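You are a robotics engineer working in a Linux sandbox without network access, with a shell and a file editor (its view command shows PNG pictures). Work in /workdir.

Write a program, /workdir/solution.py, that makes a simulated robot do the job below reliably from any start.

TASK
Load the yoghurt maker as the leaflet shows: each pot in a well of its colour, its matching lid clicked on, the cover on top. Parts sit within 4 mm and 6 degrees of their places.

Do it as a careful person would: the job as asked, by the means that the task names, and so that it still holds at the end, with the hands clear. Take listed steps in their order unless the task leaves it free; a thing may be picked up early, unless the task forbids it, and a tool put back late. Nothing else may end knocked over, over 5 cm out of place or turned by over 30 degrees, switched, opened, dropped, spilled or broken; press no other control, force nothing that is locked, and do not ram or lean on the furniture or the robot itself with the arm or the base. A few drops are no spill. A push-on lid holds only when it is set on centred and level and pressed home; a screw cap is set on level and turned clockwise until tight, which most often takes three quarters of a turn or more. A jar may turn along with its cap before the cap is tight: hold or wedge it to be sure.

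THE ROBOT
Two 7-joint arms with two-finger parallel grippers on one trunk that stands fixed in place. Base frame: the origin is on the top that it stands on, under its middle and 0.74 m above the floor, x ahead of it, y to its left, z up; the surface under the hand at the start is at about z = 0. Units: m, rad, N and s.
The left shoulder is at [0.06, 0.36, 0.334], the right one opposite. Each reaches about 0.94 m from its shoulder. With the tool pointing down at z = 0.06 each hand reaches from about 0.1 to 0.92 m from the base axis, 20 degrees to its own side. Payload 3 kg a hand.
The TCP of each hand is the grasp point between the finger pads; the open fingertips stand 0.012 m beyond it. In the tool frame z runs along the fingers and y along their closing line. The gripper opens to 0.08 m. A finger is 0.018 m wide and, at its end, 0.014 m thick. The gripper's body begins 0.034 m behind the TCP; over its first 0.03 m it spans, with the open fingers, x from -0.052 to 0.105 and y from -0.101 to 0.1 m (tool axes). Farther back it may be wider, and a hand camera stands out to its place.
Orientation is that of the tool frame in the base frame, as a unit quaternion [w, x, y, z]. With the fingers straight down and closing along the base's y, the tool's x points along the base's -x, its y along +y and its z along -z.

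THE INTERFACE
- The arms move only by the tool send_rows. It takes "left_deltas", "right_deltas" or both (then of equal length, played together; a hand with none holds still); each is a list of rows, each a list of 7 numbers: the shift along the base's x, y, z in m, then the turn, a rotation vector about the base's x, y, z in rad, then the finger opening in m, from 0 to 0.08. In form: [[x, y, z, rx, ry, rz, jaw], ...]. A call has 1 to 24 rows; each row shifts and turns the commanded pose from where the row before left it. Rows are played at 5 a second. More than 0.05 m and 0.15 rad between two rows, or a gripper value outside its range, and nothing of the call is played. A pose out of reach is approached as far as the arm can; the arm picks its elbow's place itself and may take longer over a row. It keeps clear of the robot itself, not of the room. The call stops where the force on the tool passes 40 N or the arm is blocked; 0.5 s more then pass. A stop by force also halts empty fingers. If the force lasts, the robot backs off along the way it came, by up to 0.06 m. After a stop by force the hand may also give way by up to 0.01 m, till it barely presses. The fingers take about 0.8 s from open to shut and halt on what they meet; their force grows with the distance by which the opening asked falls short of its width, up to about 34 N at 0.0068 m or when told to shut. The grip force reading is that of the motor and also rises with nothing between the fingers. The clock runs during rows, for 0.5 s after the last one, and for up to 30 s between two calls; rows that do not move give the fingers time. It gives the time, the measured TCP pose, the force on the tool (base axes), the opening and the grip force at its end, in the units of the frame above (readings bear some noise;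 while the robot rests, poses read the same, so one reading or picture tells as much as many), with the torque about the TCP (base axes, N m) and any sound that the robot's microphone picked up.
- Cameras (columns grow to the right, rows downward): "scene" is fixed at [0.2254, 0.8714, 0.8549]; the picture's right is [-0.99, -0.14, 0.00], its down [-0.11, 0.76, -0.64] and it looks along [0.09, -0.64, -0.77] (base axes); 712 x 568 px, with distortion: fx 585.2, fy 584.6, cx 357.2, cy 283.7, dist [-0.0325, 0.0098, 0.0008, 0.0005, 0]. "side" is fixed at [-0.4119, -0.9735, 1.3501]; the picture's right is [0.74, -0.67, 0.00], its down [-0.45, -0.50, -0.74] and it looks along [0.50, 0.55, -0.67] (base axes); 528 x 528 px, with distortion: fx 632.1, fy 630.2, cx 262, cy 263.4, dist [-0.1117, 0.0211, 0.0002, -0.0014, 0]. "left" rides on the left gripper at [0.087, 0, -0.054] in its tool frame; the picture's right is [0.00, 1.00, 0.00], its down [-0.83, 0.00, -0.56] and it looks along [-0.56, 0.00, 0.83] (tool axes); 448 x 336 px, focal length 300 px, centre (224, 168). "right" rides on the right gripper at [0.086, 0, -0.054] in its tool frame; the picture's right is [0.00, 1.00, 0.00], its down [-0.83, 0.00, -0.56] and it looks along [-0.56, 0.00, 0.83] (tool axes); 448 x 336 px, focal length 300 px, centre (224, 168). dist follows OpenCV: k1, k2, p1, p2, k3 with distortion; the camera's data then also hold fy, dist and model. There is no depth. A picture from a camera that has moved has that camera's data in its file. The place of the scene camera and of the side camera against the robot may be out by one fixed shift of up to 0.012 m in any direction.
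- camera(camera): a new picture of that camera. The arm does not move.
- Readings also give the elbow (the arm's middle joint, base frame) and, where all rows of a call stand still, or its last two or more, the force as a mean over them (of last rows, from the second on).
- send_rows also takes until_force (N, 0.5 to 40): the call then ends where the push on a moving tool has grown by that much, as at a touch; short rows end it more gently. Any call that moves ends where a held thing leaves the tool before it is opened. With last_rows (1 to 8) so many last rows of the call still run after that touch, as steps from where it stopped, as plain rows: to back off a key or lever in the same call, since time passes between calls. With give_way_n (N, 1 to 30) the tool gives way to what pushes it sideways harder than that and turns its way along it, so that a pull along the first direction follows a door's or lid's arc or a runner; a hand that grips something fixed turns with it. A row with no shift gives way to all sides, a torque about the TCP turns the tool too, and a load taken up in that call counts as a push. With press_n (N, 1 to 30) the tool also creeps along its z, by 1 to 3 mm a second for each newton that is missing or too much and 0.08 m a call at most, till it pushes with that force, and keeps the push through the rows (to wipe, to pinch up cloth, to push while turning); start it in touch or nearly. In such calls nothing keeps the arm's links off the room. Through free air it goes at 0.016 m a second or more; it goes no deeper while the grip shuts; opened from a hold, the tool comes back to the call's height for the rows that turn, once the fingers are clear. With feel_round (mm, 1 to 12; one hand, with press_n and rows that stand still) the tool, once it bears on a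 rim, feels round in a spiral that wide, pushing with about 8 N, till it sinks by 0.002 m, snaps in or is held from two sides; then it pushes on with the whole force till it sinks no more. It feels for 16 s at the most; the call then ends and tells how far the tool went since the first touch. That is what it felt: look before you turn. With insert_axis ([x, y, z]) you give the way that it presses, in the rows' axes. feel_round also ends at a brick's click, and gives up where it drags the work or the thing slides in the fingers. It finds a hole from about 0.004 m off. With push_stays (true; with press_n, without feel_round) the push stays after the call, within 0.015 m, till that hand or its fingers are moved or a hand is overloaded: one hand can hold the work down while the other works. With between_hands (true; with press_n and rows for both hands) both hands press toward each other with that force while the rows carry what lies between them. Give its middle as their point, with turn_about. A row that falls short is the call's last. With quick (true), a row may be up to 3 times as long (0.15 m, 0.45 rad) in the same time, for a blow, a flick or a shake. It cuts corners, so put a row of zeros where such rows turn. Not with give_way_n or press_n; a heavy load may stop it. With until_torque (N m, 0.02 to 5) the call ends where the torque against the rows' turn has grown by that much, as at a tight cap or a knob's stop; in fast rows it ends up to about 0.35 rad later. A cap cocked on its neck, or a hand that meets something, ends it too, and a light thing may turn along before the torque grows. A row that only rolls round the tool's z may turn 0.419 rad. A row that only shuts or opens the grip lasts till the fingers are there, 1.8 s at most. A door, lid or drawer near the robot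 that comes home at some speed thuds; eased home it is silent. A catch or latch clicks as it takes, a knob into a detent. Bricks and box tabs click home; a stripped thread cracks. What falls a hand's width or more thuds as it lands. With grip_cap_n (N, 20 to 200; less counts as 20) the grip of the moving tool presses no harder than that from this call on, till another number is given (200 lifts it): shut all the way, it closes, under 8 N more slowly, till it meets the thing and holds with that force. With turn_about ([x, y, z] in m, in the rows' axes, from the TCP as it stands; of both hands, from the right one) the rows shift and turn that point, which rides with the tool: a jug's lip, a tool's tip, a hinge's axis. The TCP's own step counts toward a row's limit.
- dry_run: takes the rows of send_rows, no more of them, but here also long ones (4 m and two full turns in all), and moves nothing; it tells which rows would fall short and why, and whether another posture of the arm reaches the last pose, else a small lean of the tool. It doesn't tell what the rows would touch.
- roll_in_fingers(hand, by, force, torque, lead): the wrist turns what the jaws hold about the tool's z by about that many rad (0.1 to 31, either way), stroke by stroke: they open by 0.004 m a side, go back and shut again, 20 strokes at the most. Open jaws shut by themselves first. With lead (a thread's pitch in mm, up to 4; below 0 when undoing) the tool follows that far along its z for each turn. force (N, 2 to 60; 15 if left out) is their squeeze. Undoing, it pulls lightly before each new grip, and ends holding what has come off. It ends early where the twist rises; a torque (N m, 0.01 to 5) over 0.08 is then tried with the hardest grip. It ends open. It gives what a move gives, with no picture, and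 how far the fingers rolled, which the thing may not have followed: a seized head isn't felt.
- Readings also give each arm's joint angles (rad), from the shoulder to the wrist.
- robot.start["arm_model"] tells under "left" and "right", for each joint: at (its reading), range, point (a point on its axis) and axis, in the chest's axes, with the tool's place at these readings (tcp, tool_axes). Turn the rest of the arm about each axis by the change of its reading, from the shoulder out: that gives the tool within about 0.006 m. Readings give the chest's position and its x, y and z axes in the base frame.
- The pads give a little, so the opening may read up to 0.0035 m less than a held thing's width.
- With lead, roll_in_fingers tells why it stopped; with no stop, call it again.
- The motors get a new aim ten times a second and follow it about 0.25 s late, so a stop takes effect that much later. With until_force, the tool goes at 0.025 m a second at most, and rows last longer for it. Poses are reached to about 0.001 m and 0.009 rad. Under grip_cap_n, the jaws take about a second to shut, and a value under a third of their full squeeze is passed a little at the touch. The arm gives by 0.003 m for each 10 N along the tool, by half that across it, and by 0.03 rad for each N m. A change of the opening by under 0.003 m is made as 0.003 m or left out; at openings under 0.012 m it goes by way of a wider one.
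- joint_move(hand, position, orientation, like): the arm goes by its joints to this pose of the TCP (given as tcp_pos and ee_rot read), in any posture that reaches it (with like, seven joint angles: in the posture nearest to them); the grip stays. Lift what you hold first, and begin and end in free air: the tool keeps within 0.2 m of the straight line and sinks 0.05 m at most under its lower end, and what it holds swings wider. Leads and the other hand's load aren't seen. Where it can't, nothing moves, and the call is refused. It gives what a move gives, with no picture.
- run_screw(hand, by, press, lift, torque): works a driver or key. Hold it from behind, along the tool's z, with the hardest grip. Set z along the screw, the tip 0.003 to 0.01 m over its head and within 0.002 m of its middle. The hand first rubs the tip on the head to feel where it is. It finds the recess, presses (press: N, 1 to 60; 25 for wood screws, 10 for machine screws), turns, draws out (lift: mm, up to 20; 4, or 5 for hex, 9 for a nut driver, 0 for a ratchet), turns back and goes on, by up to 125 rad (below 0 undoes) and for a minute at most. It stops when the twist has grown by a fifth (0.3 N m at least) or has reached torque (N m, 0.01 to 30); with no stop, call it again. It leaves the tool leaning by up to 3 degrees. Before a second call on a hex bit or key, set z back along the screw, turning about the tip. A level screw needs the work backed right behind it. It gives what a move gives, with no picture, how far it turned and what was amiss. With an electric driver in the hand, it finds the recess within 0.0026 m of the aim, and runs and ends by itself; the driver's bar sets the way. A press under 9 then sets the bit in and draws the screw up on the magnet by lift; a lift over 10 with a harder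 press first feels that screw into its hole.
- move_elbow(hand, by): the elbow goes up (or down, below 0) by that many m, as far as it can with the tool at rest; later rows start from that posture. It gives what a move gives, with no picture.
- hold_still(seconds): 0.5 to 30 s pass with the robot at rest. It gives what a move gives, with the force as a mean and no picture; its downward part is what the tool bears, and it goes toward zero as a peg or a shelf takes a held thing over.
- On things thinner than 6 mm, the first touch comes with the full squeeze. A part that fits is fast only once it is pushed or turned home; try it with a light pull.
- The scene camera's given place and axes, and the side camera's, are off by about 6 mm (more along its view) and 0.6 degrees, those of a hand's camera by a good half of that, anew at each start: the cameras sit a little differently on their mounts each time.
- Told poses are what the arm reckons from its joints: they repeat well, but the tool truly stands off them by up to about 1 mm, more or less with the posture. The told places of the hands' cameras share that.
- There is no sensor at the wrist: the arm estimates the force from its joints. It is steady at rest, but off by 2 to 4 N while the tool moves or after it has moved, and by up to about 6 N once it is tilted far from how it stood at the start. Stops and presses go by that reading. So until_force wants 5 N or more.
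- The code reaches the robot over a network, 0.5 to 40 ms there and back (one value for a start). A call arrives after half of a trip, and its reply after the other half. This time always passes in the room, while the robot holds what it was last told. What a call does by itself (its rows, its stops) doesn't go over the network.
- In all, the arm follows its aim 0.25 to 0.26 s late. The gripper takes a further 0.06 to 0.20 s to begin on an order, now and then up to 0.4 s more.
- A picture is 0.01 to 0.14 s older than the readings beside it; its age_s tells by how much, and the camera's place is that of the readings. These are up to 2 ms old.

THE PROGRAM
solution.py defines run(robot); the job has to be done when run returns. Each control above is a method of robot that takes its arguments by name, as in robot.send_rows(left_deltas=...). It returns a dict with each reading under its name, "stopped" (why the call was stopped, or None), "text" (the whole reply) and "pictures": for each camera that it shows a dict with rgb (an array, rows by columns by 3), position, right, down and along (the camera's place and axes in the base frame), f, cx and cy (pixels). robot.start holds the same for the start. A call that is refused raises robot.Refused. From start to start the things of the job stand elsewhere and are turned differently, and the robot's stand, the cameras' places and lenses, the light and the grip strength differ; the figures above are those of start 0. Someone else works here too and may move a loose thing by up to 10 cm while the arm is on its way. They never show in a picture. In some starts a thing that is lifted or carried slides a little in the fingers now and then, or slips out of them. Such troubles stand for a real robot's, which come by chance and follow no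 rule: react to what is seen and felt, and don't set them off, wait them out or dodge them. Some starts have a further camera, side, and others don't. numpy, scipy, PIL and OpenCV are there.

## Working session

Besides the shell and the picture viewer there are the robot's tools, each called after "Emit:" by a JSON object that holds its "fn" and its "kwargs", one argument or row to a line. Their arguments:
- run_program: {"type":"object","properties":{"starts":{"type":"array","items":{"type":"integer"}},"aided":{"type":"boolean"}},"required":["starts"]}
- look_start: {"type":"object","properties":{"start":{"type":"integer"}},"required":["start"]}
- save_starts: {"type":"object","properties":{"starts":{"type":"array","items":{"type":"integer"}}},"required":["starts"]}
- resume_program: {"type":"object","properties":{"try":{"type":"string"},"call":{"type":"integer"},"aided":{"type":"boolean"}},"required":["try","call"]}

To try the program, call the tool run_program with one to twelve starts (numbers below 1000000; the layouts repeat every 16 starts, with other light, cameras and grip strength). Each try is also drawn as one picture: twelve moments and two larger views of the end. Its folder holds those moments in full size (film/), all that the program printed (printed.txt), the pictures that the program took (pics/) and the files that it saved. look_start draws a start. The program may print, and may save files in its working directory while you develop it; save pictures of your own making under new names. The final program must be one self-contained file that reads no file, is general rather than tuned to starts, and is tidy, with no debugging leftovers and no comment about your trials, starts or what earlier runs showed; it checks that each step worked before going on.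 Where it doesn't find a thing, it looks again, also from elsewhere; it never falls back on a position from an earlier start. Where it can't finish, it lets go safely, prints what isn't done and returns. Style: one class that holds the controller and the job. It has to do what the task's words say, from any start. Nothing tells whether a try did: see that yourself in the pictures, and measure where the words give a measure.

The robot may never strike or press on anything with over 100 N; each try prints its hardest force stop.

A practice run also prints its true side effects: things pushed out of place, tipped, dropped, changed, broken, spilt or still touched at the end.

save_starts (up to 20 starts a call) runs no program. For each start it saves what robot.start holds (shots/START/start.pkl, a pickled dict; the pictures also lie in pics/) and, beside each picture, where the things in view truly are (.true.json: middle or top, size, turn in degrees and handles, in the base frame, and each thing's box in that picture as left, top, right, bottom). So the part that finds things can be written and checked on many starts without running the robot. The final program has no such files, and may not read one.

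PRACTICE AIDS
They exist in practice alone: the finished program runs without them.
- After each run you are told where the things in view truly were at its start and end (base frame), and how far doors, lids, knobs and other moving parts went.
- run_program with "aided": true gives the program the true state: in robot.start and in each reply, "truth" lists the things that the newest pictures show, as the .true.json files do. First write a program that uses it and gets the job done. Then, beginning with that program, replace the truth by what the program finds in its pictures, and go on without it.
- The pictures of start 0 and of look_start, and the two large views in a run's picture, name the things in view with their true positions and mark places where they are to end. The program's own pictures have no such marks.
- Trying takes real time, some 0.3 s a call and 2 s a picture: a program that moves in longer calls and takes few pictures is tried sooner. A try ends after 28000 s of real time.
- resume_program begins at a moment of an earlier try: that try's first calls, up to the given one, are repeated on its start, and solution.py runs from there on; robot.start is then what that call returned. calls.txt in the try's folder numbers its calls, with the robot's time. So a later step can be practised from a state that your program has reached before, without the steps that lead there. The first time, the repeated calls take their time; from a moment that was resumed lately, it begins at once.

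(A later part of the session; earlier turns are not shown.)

```bash
cd /workdir && cat src/c_motion.py
```

```text
class YoghurtJob:
    """The controller and the job."""

    def __init__(self, robot):
        self.robot = robot
        self.now = dict(robot.start)
        self.heard = ""
        self.random = np.random.default_rng(0)
        self.arms = {hand: arm_model(robot.start, hand) for hand in HANDS}
        self.cameras = {hand: Record(mount=np.zeros(6), white=None, table=None, calibrated=False) for hand in HANDS}
        self.jaw = {hand: 0.08 for hand in HANDS}
        self.load = {hand: None for hand in HANDS}
        fixed_cameras = [[*picture["position"], 0.05] for name, picture in robot.start["pictures"].items()
                         if name not in HANDS]
        columns = [np.column_stack([arm.centres[:3], arm.radii[:3]]) for arm in self.arms.values()]
        self.fixtures = np.vstack([MAST, *fixed_cameras, *columns])
        self.surveyed = False
        self.maker = self.leaflet = None
        self.loose = []         # pots, lids and the cover while they are not in their places
        self.fitted = {}        # what is in its place, by kind and well, as its offset in the maker's frame
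        self.refused = []       # grasps that did not work
        self.focus = None       # where a hand last worked

    # ------------------------------------------------------------ readings and plain moves

    def call(self, control, **arguments):
        reply = getattr(self.robot, control)(**arguments)
        self.now.update(reply)
        self.heard += str(reply.get("heard") or "")
        return reply

    def pose(self, hand):
        w, x, y, z = self.now[hand + "_ee_rot"]
        return np.array(self.now[hand + "_tcp_pos"]), Rotation.from_quat([x, y, z, w]).as_matrix()

    def posture(self, hand):
        return np.array(self.now[hand + "_joint angles"])

    def rows_through(self, hand, poses, step, turn_step=0.13):
        rows = []
        place, tool = self.pose(hand)
        for next_place, next_tool in poses:
            shift, turn = next_place - place, rotvec(next_tool @ tool.T)
            count = max(1, int(np.ceil(max(norm(shift) / step, norm(turn) / turn_step))))
            rows += [[*map(float, shift / count), *map(float, turn / count), self.jaw[hand]]] * count
            place, tool = next_place, next_tool
        return rows

    def play(self, hand, rows, **options):
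        """Plays rows; returns why they were stopped, or None."""
        for first in range(0, len(rows), 24):
            stopped = self.call("send_rows", **{hand + "_deltas": rows[first:first + 24]}, **options)["stopped"]
            if stopped:
                return stopped
        return None

    def still(self, hand, count):
        return [[0.0] * 6 + [self.jaw[hand]]] * count

    def in_reach(self, hand, poses):
        rows = self.rows_through(hand, poses, np.inf, np.inf)
        return "fall short" not in self.robot.dry_run(**{hand + "_deltas": rows})["text"]

    def glide(self, hand, poses, step=0.04, within=0.004):
        """Straight moves through free air, ending at rest on the last pose."""
        for _ in range(3):
            if self.play(hand, self.rows_through(hand, poses, step) + self.still(hand, 2)):
                raise Setback("a move was stopped")
            poses = poses[-1:]
            if norm(self.pose(hand)[0] - poses[0][0]) < within:
                return
        if norm(self.pose(hand)[0] - poses[0][0]) > 0.005:
            raise Setback("a move fell short")

    def lower(self, hand, place, tool, step=0.005, force=8):
        """A straight move that ends at a touch; returns whether it did."""
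        return bool(self.play(hand, self.rows_through(hand, [(place, tool)], step), until_force=force))

    def rise(self, hand, height):
        """Goes straight up to this height of the TCP, as far as the arm can."""
        place, tool = self.pose(hand)
        for _ in range(2):
            if self.pose(hand)[0][2] < height - 0.003:
                self.play(hand, self.rows_through(hand, [(np.array([*place[:2], height]), tool)], 0.03)
                          + self.still(hand, 1))

    def set_jaw(self, hand, opening, force=200):
        self.jaw[hand] = float(opening)
        self.play(hand, self.still(hand, 1), grip_cap_n=force)

    # ------------------------------------------------------------ clearance

    def contents(self):
        """The things that are in their places on the maker."""
        return [make_thing(kind, placed(self.maker, offset), COLOURS[well // 2], self.maker.frame)
                for (kind, well), offset in self.fitted.items()] if self.maker else []

    def obstacles(self, skip=None):
        things = [self.maker, self.leaflet, *self.loose, *self.contents()]
        return [thing for thing in things if thing is not None and thing is not skip]

    def room_gap(self, centres, radii, skip=None, table=True):
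        """Least gap between spheres and the room, for each entry of a batch."""
        gap = FRONT_LIMIT - centres[..., 0]
        if not self.surveyed:
            gap = np.minimum(gap, centres[..., 2] - HEIGHT["leaflet"])
        if table:
            gap = np.minimum(gap, centres[..., 2])
        for thing in self.obstacles(skip):
            gap = np.minimum(gap, distance_to(thing, centres))
        return (gap - radii).min(-1)

    def stand_gap(self, centres, radii):
        """Least gap between spheres and the robot's fixed parts, for each entry of a batch."""
        aside = np.minimum(*[norm((centres - arm.foot)[..., :2]) for arm in self.arms.values()]) - PEDESTAL_RADIUS
        pedestals = np.hypot(np.maximum(aside, 0), np.maximum(centres[..., 2] - PEDESTAL_TOP, 0)) - radii
        return np.minimum(pedestals.min(-1), least_gap(centres, radii, self.fixtures[:, :3], self.fixtures[:, 3]))

    def tool_spheres(self, hand, opening=None):
        spheres = hand_spheres(self.now[hand + "_gripper_width"] if opening is None else opening)
        load = self.load[hand]
        return spheres if load is None else np.vstack([spheres, load.spheres])

    def tool_gaps(self, places, tools, spheres, skip=None):
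        """Gaps of a gripper at these poses to the room and to the robot's fixed parts."""
        centres = places[:, None] + spheres[:, :3] @ np.swapaxes(tools, 1, 2)
        fingertips = np.where(spheres[:, 2] > -0.02, 0.02, 0)
        heights = centres[..., 2] - spheres[:, 3]
        above_table = np.where(heights > -0.001, heights + fingertips, heights).min(1)
        room = np.minimum(self.room_gap(centres, spheres[:, 3], skip, table=False), above_table)
        return room, self.stand_gap(centres, spheres[:, 3])

    def arm_spheres(self, hand, postures, spheres):
        arm = self.arms[hand]
        centres, places, tools = forward(arm, postures)
        centres = np.concatenate([centres, places[:, None] + spheres[:, :3] @ np.swapaxes(tools, 1, 2)], 1)
        return centres, np.append(arm.radii, spheres[:, 3]), np.append(arm.link, 7 + (spheres[:, 2] > -0.1))

    def arm_gaps(self, hand, postures, spheres, skip=None, other_posture=None):
        """Gaps of a whole arm in these postures to the room and to the robot."""
        other = HANDS[1 - HANDS.index(hand)]
        centres, radii, link = self.arm_spheres(hand, postures, spheres)
        moving, outer, inner = link > 2, link > 4, link < 6
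        links = moving & (link < 8)
        room = np.minimum(self.room_gap(centres[:, link == 8], radii[link == 8], skip, table=False),
                          self.room_gap(centres[:, links], radii[links] + 0.01))
        own = least_gap(centres[:, outer], radii[outer], centres[:, inner], radii[inner],
                        link[outer, None] - link[inner] >= 3)
        posture = self.posture(other) if other_posture is None else other_posture
        others, other_radii, _ = self.arm_spheres(other, posture, self.tool_spheres(other))
        near = least_gap(centres[:, moving], radii[moving], others[0], other_radii)
        return room, np.min([own, near, self.stand_gap(centres[:, moving], radii[moving])], 0)

    # ------------------------------------------------------------ moves by the joints

    def rest_posture(self, hand, outward=1.0):
        """A raised posture, turned outward by this angle."""
        return np.array([-outward, -0.6, 0.0, 1.8, 0.0, 1.9, 0.0])

    def joint_routes(self, hand, goal):
        """Yields lists of postures that lead clear of everything to the goal."""
        arm, start, spheres = self.arms[hand], self.posture(hand), self.tool_spheres(hand)
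        ample = np.array([0.035, 0.025, 0.16])

        def margins(postures):
            room, body = self.arm_gaps(hand, postures, spheres)
            return np.stack([room, body, forward(arm, postures)[1][:, 2]], 1)

        ends = margins(np.array([start, goal]))

        def is_clear(route):
            for first, second in zip(route, route[1:]):
                postures = np.linspace(first, second, int(abs(second - first).max() / 0.05) + 2)
                away = abs(postures[:, None] - np.array([start, goal])).max(2)
                wanted = np.minimum(ample, (ends - 0.004 + 0.03 * away[..., None]).min(1))
                if (margins(postures[::4]) < wanted[::4]).any() or (margins(postures) < wanted).any():
                    return False
            return True

        if is_clear([start, goal]):
            yield [goal]
        rest = self.rest_posture(hand, 0.0)
        for attempt in range(400):
            spread = 0.15 + attempt / 500
            vias = []
            for share in [0.5] if attempt % 2 == 0 else [0.1, 0.9]:
                via = start + share * (goal - start)
                via += self.random.uniform(0, spread) * (rest - via) * [0, 1, 1, 1, 1, 1, 0]
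                via += self.random.normal(0, 0.6 * spread, 7)
                vias.append(np.clip(via, arm.limits[:, 0] + 0.15, arm.limits[:, 1] - 0.15))
            if (margins(np.array(vias)) > ample).all() and is_clear([start, *vias, goal]):
                yield [*vias, goal]

    def joint_step(self, hand, posture):
        """One joint move; returns whether the robot took it."""
        _, places, tools = forward(self.arms[hand], posture)
        x, y, z, w = Rotation.from_matrix(tools[0]).as_quat().tolist()
        try:
            reply = self.call("joint_move", hand=hand, position=places[0].tolist(), orientation=[w, x, y, z],
                              like=posture.tolist())
        except self.robot.Refused:
            return False
        if reply["stopped"]:
            raise Setback("a joint move was stopped")
        return True

    def swing(self, hand, goal):
        """Goes to a posture in short joint moves along a clear route."""
        for attempt in range(4):
            routes = list(islice(self.joint_routes(hand, goal), 2 if attempt else 1))
            if not routes:
                break
            corners = [self.posture(hand)] + routes[-1]
            steps = [posture for first, second in zip(corners, corners[1:])
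                     for posture in np.linspace(first, second, int(abs(second - first).max() / 0.9) + 2)[1:]]
            if all(self.joint_step(hand, posture) for posture in steps):
                return
        raise Setback("no clear way for the %s arm" % hand)

    def pose_costs(self, places, tools, spheres, skip=None):
        """How awkward these poses are for the gripper alone; infinite where it does not fit."""
        room, body = self.tool_gaps(places, tools, spheres, skip)
        cost = 3 * np.arccos(np.clip(-tools[:, 2, 2], -1, 1)) + 5 * shortfall(room, 0.02) + 5 * shortfall(body, 0.03)
        return np.where((room > 0.002) & (body > BODY_GAP), cost, np.inf)

    def rate_postures(self, hand, places, tools, spheres, skip=None, costs=None):
        """Workable postures for these poses, best first, as (pose index, posture, cost)."""
        arm, other = self.arms[hand], HANDS[1 - HANDS.index(hand)]
        if costs is None:
            costs = self.pose_costs(places, tools, spheres, skip)
        order = np.argsort(costs)[:np.isfinite(costs).sum()]
        rated = []
        for first in range(0, len(order), 100):
            batch = order[first:first + 100]
            if len(rated) > 200 and costs[batch[0]] > rated[0][2]:
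                break
            index, postures = inverse(arm, places[batch], tools[batch])
            ease = (costs[batch[index]] + 4 * shortfall(joint_room(arm, postures), 0.35)
                    + 2.0 * (abs(postures[:, 4]) > 1.6) + abs(postures) @ [0.15, 0, 0.35, 0, 0.35, 0, 0.15])
            best = np.argsort(ease)
            best = np.append(best[:200], best[200::max(len(best) // 200, 1)])
            if len(best):
                room, body = self.arm_gaps(hand, postures[best], spheres, skip, self.rest_posture(other, 0.4))
                cost = ease[best] + 3 * shortfall(room, 0.02) + 5 * shortfall(body, 0.04)
                valid = (room > 0.002) & (body > BODY_GAP)
                rated += zip(batch[index[best]][valid], postures[best][valid], cost[valid])
                rated.sort(key=lambda entry: entry[2])
        return rated

    def make_way(self, hand, postures):
        """Rests the other arm where it is clear of these postures of the working one."""
        other, spheres = HANDS[1 - HANDS.index(hand)], self.tool_spheres(hand)
        rests = [self.rest_posture(other, outward) for outward in (1.0, 0.4, 1.6, 0.0, 2.2)]
        rests.sort(key=lambda rest: abs(rest - self.posture(other)).max() > 0.1)
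        gaps = np.array([self.arm_gaps(hand, np.array(postures), spheres, None, rest)[1].min() for rest in rests])
        rest = rests[np.argmax(gaps >= min(gaps.max(), 0.08) - 0.002)]
        if abs(rest - self.posture(other)).max() > 0.1:
            self.swing(other, rest)

    # ------------------------------------------------------------ looking

    def take_view(self, hand):
        self.play(hand, self.still(hand, 1))
        picture = self.robot.camera(camera=hand)["pictures"][hand]
        return make_view(picture, self.cameras[hand], *self.pose(hand), self.now[hand + "_gripper_width"])

    def look_at(self, hand, target, yaw, tilt, distance):
        """A list with one view of a place from about this direction; empty if the arm can't get there."""
        turns, tips = grid(np.radians([0, -20, 20, -45, 45]), np.radians([0, -12, 12]))
        tools, spheres = tool_down(yaw + turns, tilt + tips), self.tool_spheres(hand)
        places = target - tools @ (CAMERA_PLACE + distance * CAMERA_AXIS)
        costs = self.pose_costs(places, tools, spheres) + 5 * abs(turns) + 12 * abs(tips)
        rated = self.rate_postures(hand, places, tools, spheres, costs=costs)
        if not rated:
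            return []
        posture = min(rated, key=lambda entry: entry[2] + 0.2 * abs(entry[1] - self.posture(hand)).max())[1]
        try:
            self.make_way(hand, [posture])
            self.swing(hand, posture)
        except Setback:
            return []
        return [self.take_view(hand)]

    def look_round(self, hand, target, distance):
        """Views of a place from three sides."""
        yaw = bearing(target - self.arms[hand].foot)
        return [view for turn, tilt in ((-1.3, 0.0), (0.0, 0.5), (1.3, 0.0))
                for view in self.look_at(hand, target, yaw + turn, tilt, distance)]

    def nearest_hand(self, place):
        return min(HANDS, key=lambda hand: norm(place - self.arms[hand].foot))

    def fit(self, thing, views, slack=None, reach=0.008):
        """A copy of a thing fitted to the views, with the share of it borne out and how much of it is visible."""
        blockers = self.obstacles(thing) + [self.held(hand) for hand in HANDS if self.load[hand]]
        blockers = [other for other in blockers if other.kind != "cover" or thing.kind != "maker"]
        blockers += [make_thing("post", arm.foot) for arm in self.arms.values()]
        fitted, slack = copy(thing), slack_of(thing) if slack is None else slack
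        fitted.share, fitted.sight = refine(fitted, views, slack, blockers, reach)
        return fitted

    def confirm(self, thing, views):
        """Refits a thing where it is believed to be. Returns None if it is out of sight, else whether it is there."""
        fitted = self.fit(thing, views)
        if fitted.sight < (0.1 if thing.kind == "maker" else 0.35):
            return None
        if fitted.share < (0.45 if thing.kind == "maker" else 0.62):
            return False
        if thing.kind != "maker":
            settle(fitted)
        thing.place, thing.frame = fitted.place, fitted.frame
        return True

    def table_spots(self, step=0.005):
        return np.stack(grid(np.arange(-0.15, FRONT_LIMIT, step), np.arange(-0.9, 0.9, step), [0]), 1)

    def find_large(self, kind, views, yaws, spots, least_share):
        """The maker, the leaflet or the cover, as all the views together bear it out best; or None."""
        guesses = [guess for view in views for guess in search(view, kind, None, spots, spin(UP, yaws))]
        guesses = sorted(guesses, key=lambda guess: -guess.score)[:10]
        fits = [self.fit(self.fit(guess, views, reach=0.012), views, reach=0.004) for guess in guesses]
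        fits = [fitted for fitted in fits if fitted.share > least_share and fitted.sight > 0.3]
        return max(fits, key=lambda fitted: fitted.share + 0.2 * fitted.score, default=None)

    def is_new(self, thing):
        """Whether a thing in this pose overlaps none that is known."""
        spheres = thing_spheres(thing)
        solids = [other for other in self.obstacles() if other is not self.maker or thing.place[2] < 0.008]
        return all((distance_to(other, spheres[:, :3]) > 0.001).all() for other in solids)

    def find_standing(self, views):
        """Adds the pots and lids that stand on the table and were not known."""
        spots = self.table_spots()
        guesses = [(guess, view) for view in views for kind in ("lid", "pot") for colour in COLOURS
                   for guess in search(view, kind, colour, spots, [np.eye(3)])]
        for guess, view in sorted(guesses, key=lambda entry: -entry[0].score):
            if self.is_new(guess):
                thing = self.fit(guess, [view])
                if thing.share > 0.8 and thing.share * thing.sight > 0.72 and settle(thing) and self.is_new(thing):
                    self.loose.append(thing)

    def find_fallen(self, kind, colour, views):
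        """Adds a pot or lid that lies, leans, or has come to rest on the maker."""
        frames = [np.eye(3), *leaning(*grid(sweep(30), [0.45, 0.9, 1.25])), *leaning(sweep(15), np.pi / 2)]
        spots = self.table_spots(0.007)
        spots = spots[np.any([in_picture(view, spots) for view in views], 0)]
        if self.maker:
            above = spots[distance_to(self.maker, spots) < 0.02]
            heights = (WELL_FLOOR, 0.025, DECK, 0.055, 0.07, 0.083)
            spots = np.vstack([spots[distance_to(self.maker, spots) > 0]] + [above + z * UP for z in heights])
        guesses = [guess for view in views for guess in search(view, kind, colour, spots, frames)]
        slack = [0.01, 0.01, 0.01, 0.3, 0.3, 0.3]
        fits = [self.fit(self.fit(guess, views, slack, 0.012), views, slack, 0.004) for guess in guesses]
        for thing in sorted(fits, key=lambda fitted: -fitted.share):
            if thing.share > 0.72 and thing.share * thing.sight > 1.0 and self.is_new(thing):
                settle(thing)
                self.loose.append(thing)
                return

    def missing(self):
        """The kinds and colours of the things that are not accounted for."""
        wanted = [("maker", None), ("cover", None)] + [(kind, colour) for kind in ("pot", "lid") for colour in COLOURS] * 2
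        for thing in self.obstacles() + [self.held(hand) for hand in HANDS if self.load[hand]]:
            name = (thing.kind, None if thing.kind == "cover" else thing.colour)
            if name in wanted:
                wanted.remove(name)
        return wanted

    def take_stock(self, views):
        """Brings what is known of the table up to date with these views."""
        if self.maker and self.confirm(self.maker, views) is False:
            self.maker = None
        self.loose = [thing for thing in self.loose if self.confirm(thing, views) is not False]
        spots = self.table_spots()
        if self.maker is None:
            self.maker = self.find_large("maker", views, sweep(6), spots[spots[:, 0] > 0.1], 0.55)
        if self.leaflet is None:
            self.leaflet = self.find_large("leaflet", views, sweep(4, 100) - 2.45, spots[spots[:, 0] > 0.3], 0.6)
        if ("cover", None) in self.missing():
            free = spots[self.room_gap(spots[:, None] + 0.28 * UP * (not self.surveyed), 0, table=False) > -1]
            cover = self.find_large("cover", views, sweep(10, 180), free, 0.62)
            self.loose += [cover] if cover else []
        self.find_standing(views)

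    def find_strays(self, views):
        for kind, colour in self.missing():
            if colour and len(views) > 1:
                self.find_fallen(kind, colour, views)

    def calibrate(self, hand):
        """Finds how a camera sits on its hand, from views of the maker."""
        camera, views = self.cameras[hand], self.look_round(hand, self.maker.place, 0.29)
        maker = copy(self.maker)
        for reach in (0.01, 0.003):
            share, sight = refine(maker, views, [0.01, 0.01, 0.0005, 0, 0, 0.05], self.obstacles(self.maker), reach,
                                  [0.004] * 3 + [0.007] * 3)
        camera.calibrated = share > 0.75 and sight > 1.1
        if camera.calibrated:
            self.maker = maker
        else:
            camera.mount[:] = 0

    def survey(self):
        """Looks over the table, from other places in each round, until everything is accounted for."""
        for turn, shift in ((0.0, 0.0), (0.6, 0.14), (-0.6, -0.12)):
            views = []
            for hand, side in zip(HANDS, (1, -1)):
                own = [view for x, y, tilt in LOOKOUTS
                       for view in self.look_at(hand, np.array([x, side * (y - shift), 0]), side * turn, tilt, 0.53)]
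                if own and self.cameras[hand].table is None:
                    balance(self.cameras[hand], own)
                views += own
            self.take_stock(views)
            self.surveyed = self.leaflet is not None or turn < 0
            uncalibrated = [hand for hand in HANDS if not self.cameras[hand].calibrated]
            if self.maker and self.surveyed and uncalibrated:
                for hand in uncalibrated:
                    self.calibrate(hand)
                for view in views:
                    aim(view)
                self.take_stock(views)
            if turn:
                self.find_strays(views)
            if self.surveyed and not self.missing() and all(camera.calibrated for camera in self.cameras.values()):
                return
```

```bash
cd /workdir && cat src/d_job.py; cat dev/aided.py; cat dev/off.py; cat dev/lg.sh
```

```text
    # ------------------------------------------------------------ picking up

    def grip_point(self, thing, tools):
        """Where the TCP goes. On a lid, a leaning finger's lowest corner stays just off the table."""
        lean = -tools[..., 2] * [1, 1, 0]
        if thing.kind == "lid":
            return thing.place + 0.016 * lean + (0.0015 + abs(tools[..., 2, :]) @ [0.009, 0, 0.012])[..., None] * UP
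        return thing.place + 0.010 * lean + GRIP_HEIGHT[thing.kind] * UP

    def grasps(self, thing):
        """Ways to take a thing, best first. The hand comes from above, or partly along its own lean."""
        tilts = [0] if thing.kind == "cover" else [0, -10, 10, -20, 20, -26, -30, -33, 30, 40, -40, -48, 46, 50, 56, 63]
        yaw, tilt, slant = grid(np.radians(np.arange(0, 360, 7.5)), np.radians(tilts), [0, 1])
        yaw, tilt, slant = [values[(slant == 0) | (abs(tilt) > 0.3)] for values in (yaw, tilt, slant)]
        tools, spheres = tool_down(yaw, tilt), hand_spheres(OPENING[thing.kind][0])
        places = self.grip_point(thing, tools)
        rises = HOVER[thing.kind] * unit(UP - 2 * slant[:, None] * tools[..., 2])
        costs = np.max([self.pose_costs(places + share * rises, tools, spheres, thing) for share in (0, 0.5, 1)], 0)
        options = []
        for hand in HANDS:
            far = 1.5 * norm(thing.place - self.arms[hand].foot)
            for index, posture, cost in self.rate_postures(hand, places + rises, tools, spheres, thing, costs + far):
                options.append(Record(hand=hand, place=places[index], tool=tools[index], rise=rises[index],
                                      tilt=tilt[index], yaw=yaw[index], posture=posture, cost=cost))
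        return sorted(options, key=lambda option: option.cost)

    def low_posture(self, thing, grasp):
        """The posture in which the arm ends a grasp's descent, or None if it is not clear."""
        arm, other = self.arms[grasp.hand], HANDS[1 - HANDS.index(grasp.hand)]
        _, postures = inverse(arm, grasp.place[None], grasp.tool[None], 120)
        postures = postures[np.argsort(norm(postures - grasp.posture))[:5]]
        if len(postures):
            room, body = self.arm_gaps(grasp.hand, postures, hand_spheres(OPENING[thing.kind][0]), thing,
                                       self.rest_posture(other, 0.4))
            if abs(postures[0] - grasp.posture).max() < 0.8 and room.min() > 0 and body.max() > BODY_GAP:
                return postures[0]
        return None

    def approach(self, thing):
        """Brings a hand over the thing and returns a grasp that the arm can make from there."""
        known = len(self.refused)
        for grasp in self.grasps(thing):
            if any(grasp.hand == old.hand and norm(grasp.place - old.place) < 0.02
                   and abs(grasp.posture - old.posture).max() < 0.3 for old in self.refused):
                continue
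            low = self.low_posture(thing, grasp)
            if low is None:
                continue
            self.make_way(grasp.hand, [grasp.posture, low])
            self.set_jaw(grasp.hand, OPENING[thing.kind][0])
            try:
                self.swing(grasp.hand, grasp.posture)
                if self.in_reach(grasp.hand, [(grasp.place, grasp.tool)]):
                    return grasp
            except Setback as setback:
                print("Approach:", setback, grasp.hand, np.degrees([grasp.yaw, grasp.tilt]).round(), round(grasp.cost, 2))
            self.refused.append(grasp)
            if len(self.refused) == known + 10:
                break
        raise Setback("no way to reach the %s" % thing.kind)

    def grip(self, thing):
        """Closes a hand on a thing where it stands; returns the grasp."""
        grasp = self.approach(thing)
        hand, planned = grasp.hand, thing.place.copy()
        self.play(hand, self.still(hand, 1))
        self.sight(hand, thing)
        if norm(thing.place - planned) > 0.012:
            raise Setback("the %s has been moved" % thing.kind)
        place = self.grip_point(thing, grasp.tool)
        if self.tool_gaps(place[None], grasp.tool[None], self.tool_spheres(hand), thing)[0][0] < 0:
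            raise Setback("something is in the fingers' way")
        self.glide(hand, [(place + grasp.rise, grasp.tool)])
        self.lower(hand, place, grasp.tool)
        if norm(self.pose(hand)[0] - place) > 0.004:
            self.refused.append(grasp)
            self.play(hand, self.rows_through(hand, [(place + grasp.rise, grasp.tool)], 0.02))
            raise Setback("the hand did not get down to the %s" % thing.kind)
        self.set_jaw(hand, *SQUEEZE[thing.kind])
        self.take_load(hand, thing)
        self.cover = None if thing is self.cover else self.cover
        self.loose = [other for other in self.loose if other is not thing]
        self.check_grip(hand)
        return grasp

    def fetch(self, thing, goal, yaw=None):
        """Brings a thing to above the goal and returns the hand that holds it.

        A thing that can be had only in an awkward grasp is first set down in the open and taken anew.
        """
        for _ in range(4):
            grasp = self.grip(thing)
            hand = grasp.hand
            if abs(grasp.tilt) < 0.4 and self.carry(hand, [goal], yaw):
                return hand
            if thing.kind == "cover" or not self.set_aside(hand):
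                self.refused.append(grasp)
                self.put_back(hand, grasp.rise)
            thing = self.cover if thing.kind == "cover" else self.loose[-1]
        raise Setback("no way to carry the %s" % thing.kind)

    def take_load(self, hand, thing):
        """Notes how the thing sits in the hand."""
        place, tool = self.pose(hand)
        spheres = thing_spheres(thing)
        spheres[:, :3] = (spheres[:, :3] - place) @ tool
        self.load[hand] = Record(kind=thing.kind, colour=thing.colour, spheres=spheres,
                                 place=(thing.place - place) @ tool, axis=thing.axis @ tool,
                                 length=spin(UP, thing.yaw)[:, 0] @ tool)

    def held(self, hand):
        """The thing in the hand, in the base frame."""
        (place, tool), load = self.pose(hand), self.load[hand]
        length = tool @ load.length
        return make_thing(load.kind, place + tool @ load.place, load.colour,
                          np.arctan2(length[1], length[0]), tool @ load.axis)

    def check_grip(self, hand):
        kind = self.load[hand].kind
        if abs(self.now[hand + "_gripper_width"] - OPENING[kind][1]) > 0.004:
            raise Setback("the %s is not in the fingers" % kind)

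    # ------------------------------------------------------------ carrying and setting down

    def level_paths(self, hand, start, end, tool, turn):
        """Level paths that keep the gripper and its load clear, the best first."""
        spheres, middle, foot = self.tool_spheres(hand), (start + end) / 2, self.arms[hand].foot
        vias = [middle] + [np.array([x, y, end[2]]) for x in (0.3, 0.37, 0.44) for y in (start[1], middle[1])]
        vias += [foot + end[2] * UP + 0.34 * unit((point - foot) * [1, 1, 0]) for point in (start, middle)]
        share = np.linspace(0, 1, 31)
        paths = []
        for via in vias:
            lengths = np.cumsum([0, norm(via - start), norm(end - via)]) + [0, 1e-6, 2e-6]
            places = np.stack([np.interp(share * lengths[2], lengths, axis) for axis in zip(start, via, end)], 1)
            for late in (0.0, 0.4):
                tools = spin(UP, turn * np.clip((share - late) / (1 - late), 0, 1)) @ tool
                room, body = self.tool_gaps(places, tools, spheres)
                if room.min() > min(0.008, room[0] - 0.002) and body.min() > min(0.015, body[0] - 0.002):
                    cost = lengths[2] + 0.1 * late + shortfall(body, 0.08).mean() + shortfall(room, 0.03).mean()
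                    paths.append((cost, list(zip(places[::3], tools[::3]))))
        return [poses for _, poses in sorted(paths, key=lambda path: path[0])]

    def ways(self, hand, goal, yaw, height):
        """Yields ways to carry the load to the goal: poses at this height, then the pose at the goal."""
        load, thing, posture = self.load[hand], self.held(hand), self.posture(hand)
        turns = wrap(np.radians(np.arange(0, 360, 7.5)) if yaw is None else yaw - thing.yaw + np.array([0, np.pi]))
        upright = righting(thing.axis) @ self.pose(hand)[1]
        start = np.array([*thing.place[:2], height]) - upright @ load.place
        tools = spin(UP, turns) @ upright
        places = goal - tools @ load.place
        rated = self.rate_postures(hand, places, tools, hand_spheres(OPENING[load.kind][2]))
        tried = []
        for index, end, _ in sorted(rated, key=lambda entry: entry[2] + 0.4 * abs(entry[1] - posture)[2::2].sum()):
            turn = turns[index]
            if len(tried) == 4 or any(abs(wrap(turn - old)) < 0.4 for old in tried):
                continue
            if not tried:
                self.make_way(hand, [posture, end])
            tried.append(turn)
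            for way_round in [turn] + [turn - 2 * np.pi * np.sign(turn)] * int(abs(turn) > 1.5):
                above = places[index] + (height - goal[2]) * UP
                for poses in self.level_paths(hand, start, above, upright, way_round)[:4:3]:
                    yield poses + [(places[index], tools[index])]

    def carry(self, hand, goals, yaw=None, heights=(CARRY_HEIGHT,), tries=12):
        """Lifts the load and carries it to above the first goal that it can; returns whether it did."""
        for goal in goals:
            for height in heights:
                for poses in islice(self.ways(hand, goal, yaw, height), tries):
                    if self.in_reach(hand, poses):
                        self.glide(hand, poses[:1], step=0.025)
                        self.check_grip(hand)
                        self.glide(hand, poses[1:-1])
                        self.check_grip(hand)
                        return True
        return False

    def open_spots(self, thing):
        """Free places on the table where a hand can come from straight above, the nearest first."""
        x, y = grid(np.arange(0.2, 0.49, 0.02), np.arange(-0.7, 0.71, 0.02))
        spots = np.stack([x, y, 0 * x], 1)[abs(y) < max(0.45, abs(thing.place[1]))]
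        room = self.room_gap(spots[:, None] + 0.02 * UP, RADIUS[thing.kind], table=False)
        base = np.minimum(*[norm(spots - arm.foot) for arm in self.arms.values()])
        cost = norm(spots - thing.place) + 0.5 * shortfall(room, 0.06) + 2 * np.maximum(0.34 - base, 0)
        chosen = []
        for index in np.argsort(cost):
            if room[index] > 0.02 and all(norm(spots[index] - spot) > 0.05 for spot in chosen) and len(chosen) < 10:
                chosen.append(spots[index])
        return chosen

    def set_aside(self, hand):
        """Sets the load down in the open, carried as low as it can be; returns whether it did."""
        if not self.carry(hand, self.open_spots(self.held(hand)), None, (0.012, 0.028, CARRY_HEIGHT), 2):
            return False
        self.seat(hand, self.held(hand).place * [1, 1, 0])
        self.put_back(hand, (0.125 - self.pose(hand)[0][2]) * UP)
        return True

    def put_back(self, hand, rise):
        """Lets go of a load that stands on the table."""
        thing, (place, tool) = self.held(hand), self.pose(hand)
        thing = make_thing(thing.kind, thing.place * [1, 1, 0], thing.colour, thing.yaw)
        self.load[hand] = None
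        self.set_jaw(hand, OPENING[thing.kind][0])
        self.play(hand, self.rows_through(hand, [(place + rise, tool)], 0.02) + self.still(hand, 1))
        if thing.kind == "cover":
            self.cover = thing
        else:
            self.loose.append(thing)

    def pose_for(self, hand, goal, yaw=None):
        """The tool's pose that puts the load's underside, upright, at the goal."""
        thing, tool = self.held(hand), self.pose(hand)[1]
        tool = righting(thing.axis) @ tool
        if yaw is not None:
            tool = spin(UP, wrap(yaw - thing.yaw, np.pi)) @ tool
        return goal - tool @ self.load[hand].place, tool

    def seat(self, hand, goal, yaw=None):
        """Lowers the load until it bears; returns how far above the goal it did."""
        if not self.lower(hand, *self.pose_for(hand, goal + 0.005 * UP, yaw)):
            self.lower(hand, *self.pose_for(hand, goal - 0.006 * UP, yaw), step=0.0012, force=6)
        self.check_grip(hand)
        return self.held(hand).place[2] - goal[2]

    def release(self, hand, clear=0.125):
        self.set_jaw(hand, OPENING[self.load[hand].kind][2])
        self.load[hand] = None
        self.rise(hand, clear)

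    # ------------------------------------------------------------ the job

    def put_pot(self, pot, well):
        hand = self.fetch(pot, np.array([*well_places(self.maker)[well, :2], WELL_FLOOR]))
        for height in (DECK + 0.014, None, DECK + 0.014, None):
            self.sight_load(hand)
            middle = well_places(self.maker)[well, :2]
            self.glide(hand, [self.pose_for(hand, np.array([*middle, self.held(hand).place[2]]))], within=0.001)
            if height:
                self.lower(hand, *self.pose_for(hand, np.array([*middle, height])))
                self.play(hand, self.still(hand, 1))
            elif self.seat(hand, np.array([*middle, WELL_FLOOR])) < 0.006:
                break
            else:
                self.rise(hand, self.pose(hand)[0][2] + 0.014)
        else:
            raise Setback("the pot does not go into its well")
        self.potted[well] = make_thing("pot", [*middle, WELL_FLOOR], pot.colour)
        self.release(hand)
        self.sight_well(hand, well)

    def put_lid(self, lid, well):
        hand = self.fetch(lid, np.array([*self.potted[well].place[:2], LID_SEAT]))
        self.sight_load(hand, well)
        middle = self.potted[well].place[:2]
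        self.glide(hand, [self.pose_for(hand, np.array([*middle, self.held(hand).place[2]]))], within=0.0007)
        self.heard = ""
        above = self.seat(hand, np.array([*middle, LID_SEAT]))
        print("lid above", above, self.heard)
        self.release(hand, 0.11)
        self.lidded.add(well)
        self.sight_well(hand, well)
        self.press_lid(hand, well)

    def press_lid(self, hand, well):
        top = np.array([*self.potted[well].place[:2], LID_SEAT + HEIGHT["lid"] + 0.012])
        tool = righting(-self.pose(hand)[1][:, 2]) @ self.pose(hand)[1]
        self.jaw[hand] = 0.014
        self.glide(hand, [(top + 0.016 * UP, tool)])
        self.set_jaw(hand, 0.014)
        self.lower(hand, top - 0.004 * UP, tool, step=0.002, force=6)
        print("touch", self.pose(hand)[0][2] - top[2], self.heard)
        for force in (20, 30):
            self.play(hand, self.still(hand, 8), press_n=force)
            print("press", force, self.pose(hand)[0] - top, self.now[hand + "_wrist_force"], self.heard)
            if 'snap' in self.heard:
                break
        self.rise(hand, 0.13)

    def put_cover(self):
        self.sight_cover()
        hand = self.fetch(self.cover, self.maker.place + DECK * UP, self.maker.yaw)
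        self.sight_load(hand)
        self.glide(hand, [self.pose_for(hand, self.maker.place + CARRY_HEIGHT * UP, self.maker.yaw)], within=0.001)
        above = self.seat(hand, self.maker.place + DECK * UP, self.maker.yaw)
        print("cover above", above)
        self.cover = self.held(hand)
        self.release(hand, 0.2)
        self.sight_well(hand, 0)

    def recover(self):
        for hand in HANDS:
            if self.load[hand] is not None:
                print("Setback with load", self.now[hand + "_gripper_width"], self.pose(hand)[0])
                self.shot(hand, "lost")
                if abs(self.now[hand + "_gripper_width"] - OPENING[self.load[hand].kind][1]) < 0.003:
                    self.lower(hand, *self.pose_for(hand, self.held(hand).place * [1, 1, 0]))
                self.load[hand] = None
                self.set_jaw(hand, 0.07)
            self.rise(hand, 0.13)
        self.survey()

    def work(self):
        for hand in HANDS:
            place, tool = self.pose(hand)
            self.glide(hand, [(place + [-0.02, 0, 0.06], tool), (np.array([0.42, place[1], 0.45]), tool)])
        self.survey()
        self.calibrate()
        for kind in ("pot", "lid"):
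            for well in range(6):
                for _ in range(2):
                    if kind == "lid" and well not in self.potted:
                        break
                    try:
                        options = [t for t in self.loose if (t.kind, t.colour) == (kind, COLOURS[well // 2])]
                        if not options:
                            raise Setback("not found")
                        thing = max(options, key=lambda t: min(norm(t.place - a.foot) for a in self.arms.values()))
                        (self.put_pot if kind == "pot" else self.put_lid)(thing, well)
                        break
                    except Setback as setback:
                        print("Setback:", kind, well, setback)
                        self.recover()
        for _ in range(3):
            try:
                self.put_cover()
                break
            except Setback as setback:
                print("Setback: cover", setback)
                self.recover()
        for hand in HANDS:
            self.swing(hand, self.rest_posture(hand))

import pickle, time, traceback, builtins
LOG=open('log.txt','w')
def print(*a):
    t=' '.join(map(str,a)); LOG.write(t+'\n'); LOG.flush()
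    if t.startswith(('Setback','MOVED','REFUSED','Traceback','cpu','HEARD')): builtins.print(t[:160] if not t.startswith('Trace') else t)
NAMES={'strawberry pot':('pot','red'),'mango pot':('pot','yellow'),'plain pot':('pot','blue'),'red lid':('lid','red'),'yellow lid':('lid','yellow'),'blue lid':('lid','blue'),'clear cover':('cover',None),'yoghurt maker':('maker',None),'leaflet':('leaflet',None)}
def true_things(truth):
    out=[]
    for t in truth or []:
        if t['name'] not in NAMES: continue
        k,c=NAMES[t['name']]; th=make_thing(k,[*t['centre'][:2],t['centre'][2]-t['size'][2]/2],c,np.radians(t['yaw'])); th.tilt=t['tilt']; out.append(th)
    return out
class Aided(YoghurtJob):
    shots=[]
    def call(self,control,**a):
        r=super().call(control,**a)
        if control!='camera':
            h=a.get('hand') or ('left' if 'left_deltas' in a else 'right')
            extra=[l for l in r['text'].split('\n') if not l.startswith(('left_','right_','chest','truth','time','stops so')) and 'joints allow' not in l]
            dev=np.round(abs(np.array(a['like'])-self.posture(h)).max(),2) if 'like' in a else ''
            print('  %6.1f %s %s %s w%.4f F%s q%s %s %s'%(r['time'],control[:5],h[0],r[h+'_tcp_pos'],r[h+'_gripper_width'],r[h+'_wrist_force'],np.round(r[h+'_joint angles'],1).tolist(),dev,' '.join(extra)[:260]))
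        if r.get('heard') and r['heard']!='snap': print('HEARD',r['heard'],r['time'])
        return r
    def in_reach(self,hand,poses):
        rows=self.rows_through(hand,poses,np.inf,np.inf); t=self.robot.dry_run(**{hand+'_deltas':rows})['text'].split('\n')[0]
        if 'fall short' in t: print('  dry',t[:250])
        return 'fall short' not in t
    def approach(self,thing):
        t0=time.process_time(); print('PICK',thing.kind,thing.colour,np.round(thing.place,3)); g=super().approach(thing)
        print('GRASP',g.hand,'yaw',round(np.degrees(g.yaw)),'tilt',round(np.degrees(g.tilt)),'cost %.2f'%g.cost,'cpu %.1f'%(time.process_time()-t0)); return g
    def shot(self,cam,name,**k):
        r=self.robot.camera(camera=cam)
        self.shots.append(dict(name=name,cam=cam,pic=r['pictures'][cam],st={k:v for k,v in self.now.items() if k not in('pictures','truth','text')},truth=r.get('truth'),load=self.load.get(cam),**k))
        T=true_things(r.get('truth'))
        for t in T:
            old=[u for u in [self.maker,self.cover,self.leaflet,*self.loose] if u is not None and (u.kind,u.colour)==(t.kind,t.colour)]
            if self.loose and old and t.place[2]<.005 and min(norm(u.place-t.place) for u in old)>.004 and name!='survey': print('MOVED',t.kind,t.colour,np.round(t.place,3),round(min(norm(u.place-t.place) for u in old),3),self.now['time'],name)
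        return T
    def absorb(self,T):
        for t in T:
            if t.kind=='maker': self.maker=t
            if t.kind=='leaflet': self.leaflet=t
            if t.kind=='cover' and t.place[2]<.01:
                if self.cover is None: self.cover=t
                self.cover.place,self.cover.yaw=t.place,t.yaw
    def survey(self):
        first=self.maker is None
        if first: self.leaflet=make_thing('leaflet',[.58,.15,0],yaw=-np.pi/2)
        A=[]
        for hand,x,y,tilt in (('left',.425,.62,44),('left',.425,.32,44),('left',.38,.36,10),('left',.38,.05,10),('left',.425,.02,44),('right',.425,-.3,44),('right',.38,-.3,10),('right',.425,-.62,44)):
            self.go_to(hand,np.array([x,y,.42]),tool_down(0.,np.radians(tilt))); A+=self.shot(hand,'survey')
        self.shot('scene','scene')
        self.absorb(A); self.loose=[]
        for t in A:
            if t.kind in RADIUS and t.tilt>20: print('TIPPED',t.kind,t.colour,t.place,t.tilt)
            if t.kind in RADIUS and t.place[2]<.005 and t.tilt<20 and all(norm(t.place-u.place)>.01 for u in self.loose): self.loose.append(t)
        print('SURVEY',len(self.loose))
    def calibrate(self):
        for hand in ('right','left'):
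            d=self.maker.place-self.arms[hand].foot; a=np.arctan2(d[1],d[0])
            for yaw,tilt in ((-1.3,0),(0,.5),(1.3,0)):
                try:
                    self.go_to(hand,self.maker.place+[0,0,.19],tool_down(a+yaw,tilt)); self.absorb(self.shot(hand,'calib'))
                except Setback as e: print('calib',e)
    def sight_cover(self):
        for a,b in ((0,34),(1.5,34),(-1.5,20)):
            tool=tool_down(a,np.radians(b)); along=tool@[-.56,0,.83]
            try:
                self.go_to('right',self.cover.place+[0,0,.04]-.33*along-tool@[.087,0,-.054],tool); self.absorb(self.shot('right','cover'))
            except Setback as e: print('cover view',e)
    def sight(self,hand,thing):
        T=self.shot(hand,'hover',kind=thing.kind,colour=thing.colour,at=thing.place.copy()); self.absorb(T)
        c=[t for t in T if (t.kind,t.colour)==(thing.kind,thing.colour) and norm(t.place-thing.place)<.12]
        if not c: raise Setback('not in sight')
        t=min(c,key=lambda t:norm(t.place-thing.place)); thing.place=t.place
    def sight_load(self,hand,well=None):
        T=self.shot(hand,'load',well=well); self.absorb(T); h=self.held(hand)
        t=min([t for t in T if (t.kind,t.colour)==(h.kind,h.colour)],key=lambda t:norm(t.place-h.place))
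        print('INHAND',h.kind,np.round((t.place-h.place)*1000,1),'tilt',t.tilt,'yaw',round(np.degrees(wrap(t.yaw-h.yaw))))
        self.take_load(hand,t)
        if well is not None:
            self.potted[well].place=min([t for t in T if t.kind=='pot'],key=lambda t:norm(t.place-self.potted[well].place)).place
    def sight_well(self,hand,well):
        self.play(hand,self.still(hand,1)); T=self.shot(hand,'well',well=well); w=well_places(self.maker)[well]
        print('WELL',[(t.kind,np.round((t.place-w*[1,1,0])*1000).tolist(),t.tilt) for t in T if norm((t.place-w)[:2])<.03])
def run(robot):
    j=Aided(robot)
    try: j.work()
    except Exception: print(traceback.format_exc())
    pickle.dump(j.shots,open('shots.pkl','wb')); print('cpu',time.process_time())
import pickle,json,glob,sys,time
exec(''.join(open('/workdir/src/'+f).read() for f in sorted(__import__('os').listdir('/workdir/src')) if f.endswith('.py')))
np.set_printoptions(suppress=True,linewidth=170)
NAMES={'strawberry pot':('pot','red'),'mango pot':('pot','yellow'),'plain pot':('pot','blue'),'red lid':('lid','red'),'yellow lid':('lid','yellow'),'blue lid':('lid','blue'),'clear cover':('cover',None),'yoghurt maker':('maker',None),'leaflet':('leaflet',None)}
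RUNS=['006_start0','008_start1','008_start3','008_start4','011_start2','011_start7','011_start9','011_start10','011_start12','011_start15']
def true_things(truth):
    out=[]
    for t in truth or []:
        if t['name'] not in NAMES: continue
        k,c=NAMES[t['name']]; th=make_thing(k,[*t['centre'][:2],t['centre'][2]-t['size'][2]/2],c,spin(UP,np.radians(t['yaw']))); th.tilt=t['tilt']; th.raw=t; out.append(th)
    return out
def truth(s):
    T={}
    for f in glob.glob(f'/workdir/shots/{s}/pics/*.true.json'):
        for t in json.load(open(f))['things']: T[(t['name'],tuple(t['centre']))]=t
    return true_things(T.values())
def job(s):
    j=YoghurtJob(Record(start=pickle.load(open(f'/workdir/shots/{s}/start.pkl','rb'))))
    for t in truth(s):
        if t.kind in RADIUS: j.loose.append(t)
        else: setattr(j,t.kind,t)
    return j
def shots(r): return pickle.load(open(f'/workdir/runs/{r}/shots.pkl','rb'))
def tcp(s):
    c=s['cam']; q=s['st'][c+'_ee_rot']; return np.array(s['st'][c+'_tcp_pos']),Rotation.from_quat([*q[1:],q[0]]).as_matrix()
def V(s,cams): return make_view(s['pic'],cams[s['cam']],*tcp(s),s['st'][s['cam']+'_gripper_width'])
def new_cams(): return {h:Record(mount=np.zeros(6),white=np.ones(3,np.float32)) for h in HANDS}
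def copy(t): return make_thing(t.kind,t.place,t.colour,t.frame)
def draw(view,things,others=(),k=2,im=None):
    if im is None:
        im=view.picture['rgb'][...,::-1].copy(); im[view.free==0]=im[view.free==0]//2+np.uint8([60,0,60]); im=cv2.resize(im,None,fx=k,fy=k,interpolation=cv2.INTER_CUBIC)
    for t in things:
        g=find_edges(view,t,[o for o in others if o is not t],.001); e,f=g.pixels,g.found; u=project(view,g.points)
        for a,b,c in zip(u,e,f): cv2.circle(im,tuple(((a+.5)*k-.5).round().astype(int)),1 if k>1 else 0,(0,255,0) if c and norm(a-b)<1.2 else (255,0,255),-1)
    return np.ascontiguousarray(im[::-1,::-1])
def mont(ims,cols,f='/tmp/m.png'):
    ims=list(ims)
    while len(ims)%cols: ims.append(np.zeros_like(ims[0]))
    cv2.imwrite(f,np.vstack([np.hstack(ims[i:i+cols]) for i in range(0,len(ims),cols)]))
def cams_for(r,S,cal=True):
    cams=new_cams(); M=pickle.load(open('/workdir/dev/mounts.pkl','rb'))
    for h in HANDS:
        if cal and r in M: cams[h].mount=M[r][h].copy()
        balance(cams[h],[V(s,cams) for s in S[:8] if s['cam']==h])
    return cams
#!/bin/bash
# lg.sh run : compact event list
grep -nE "^(PICK|GRASP|Setback|HEARD|MOVED|Approach|TIPPED|Trace)" runs/$1/log.txt | cut -c1-${2:-110} | awk -F: '{k=$2} k!=p{print} {p=k}'
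```

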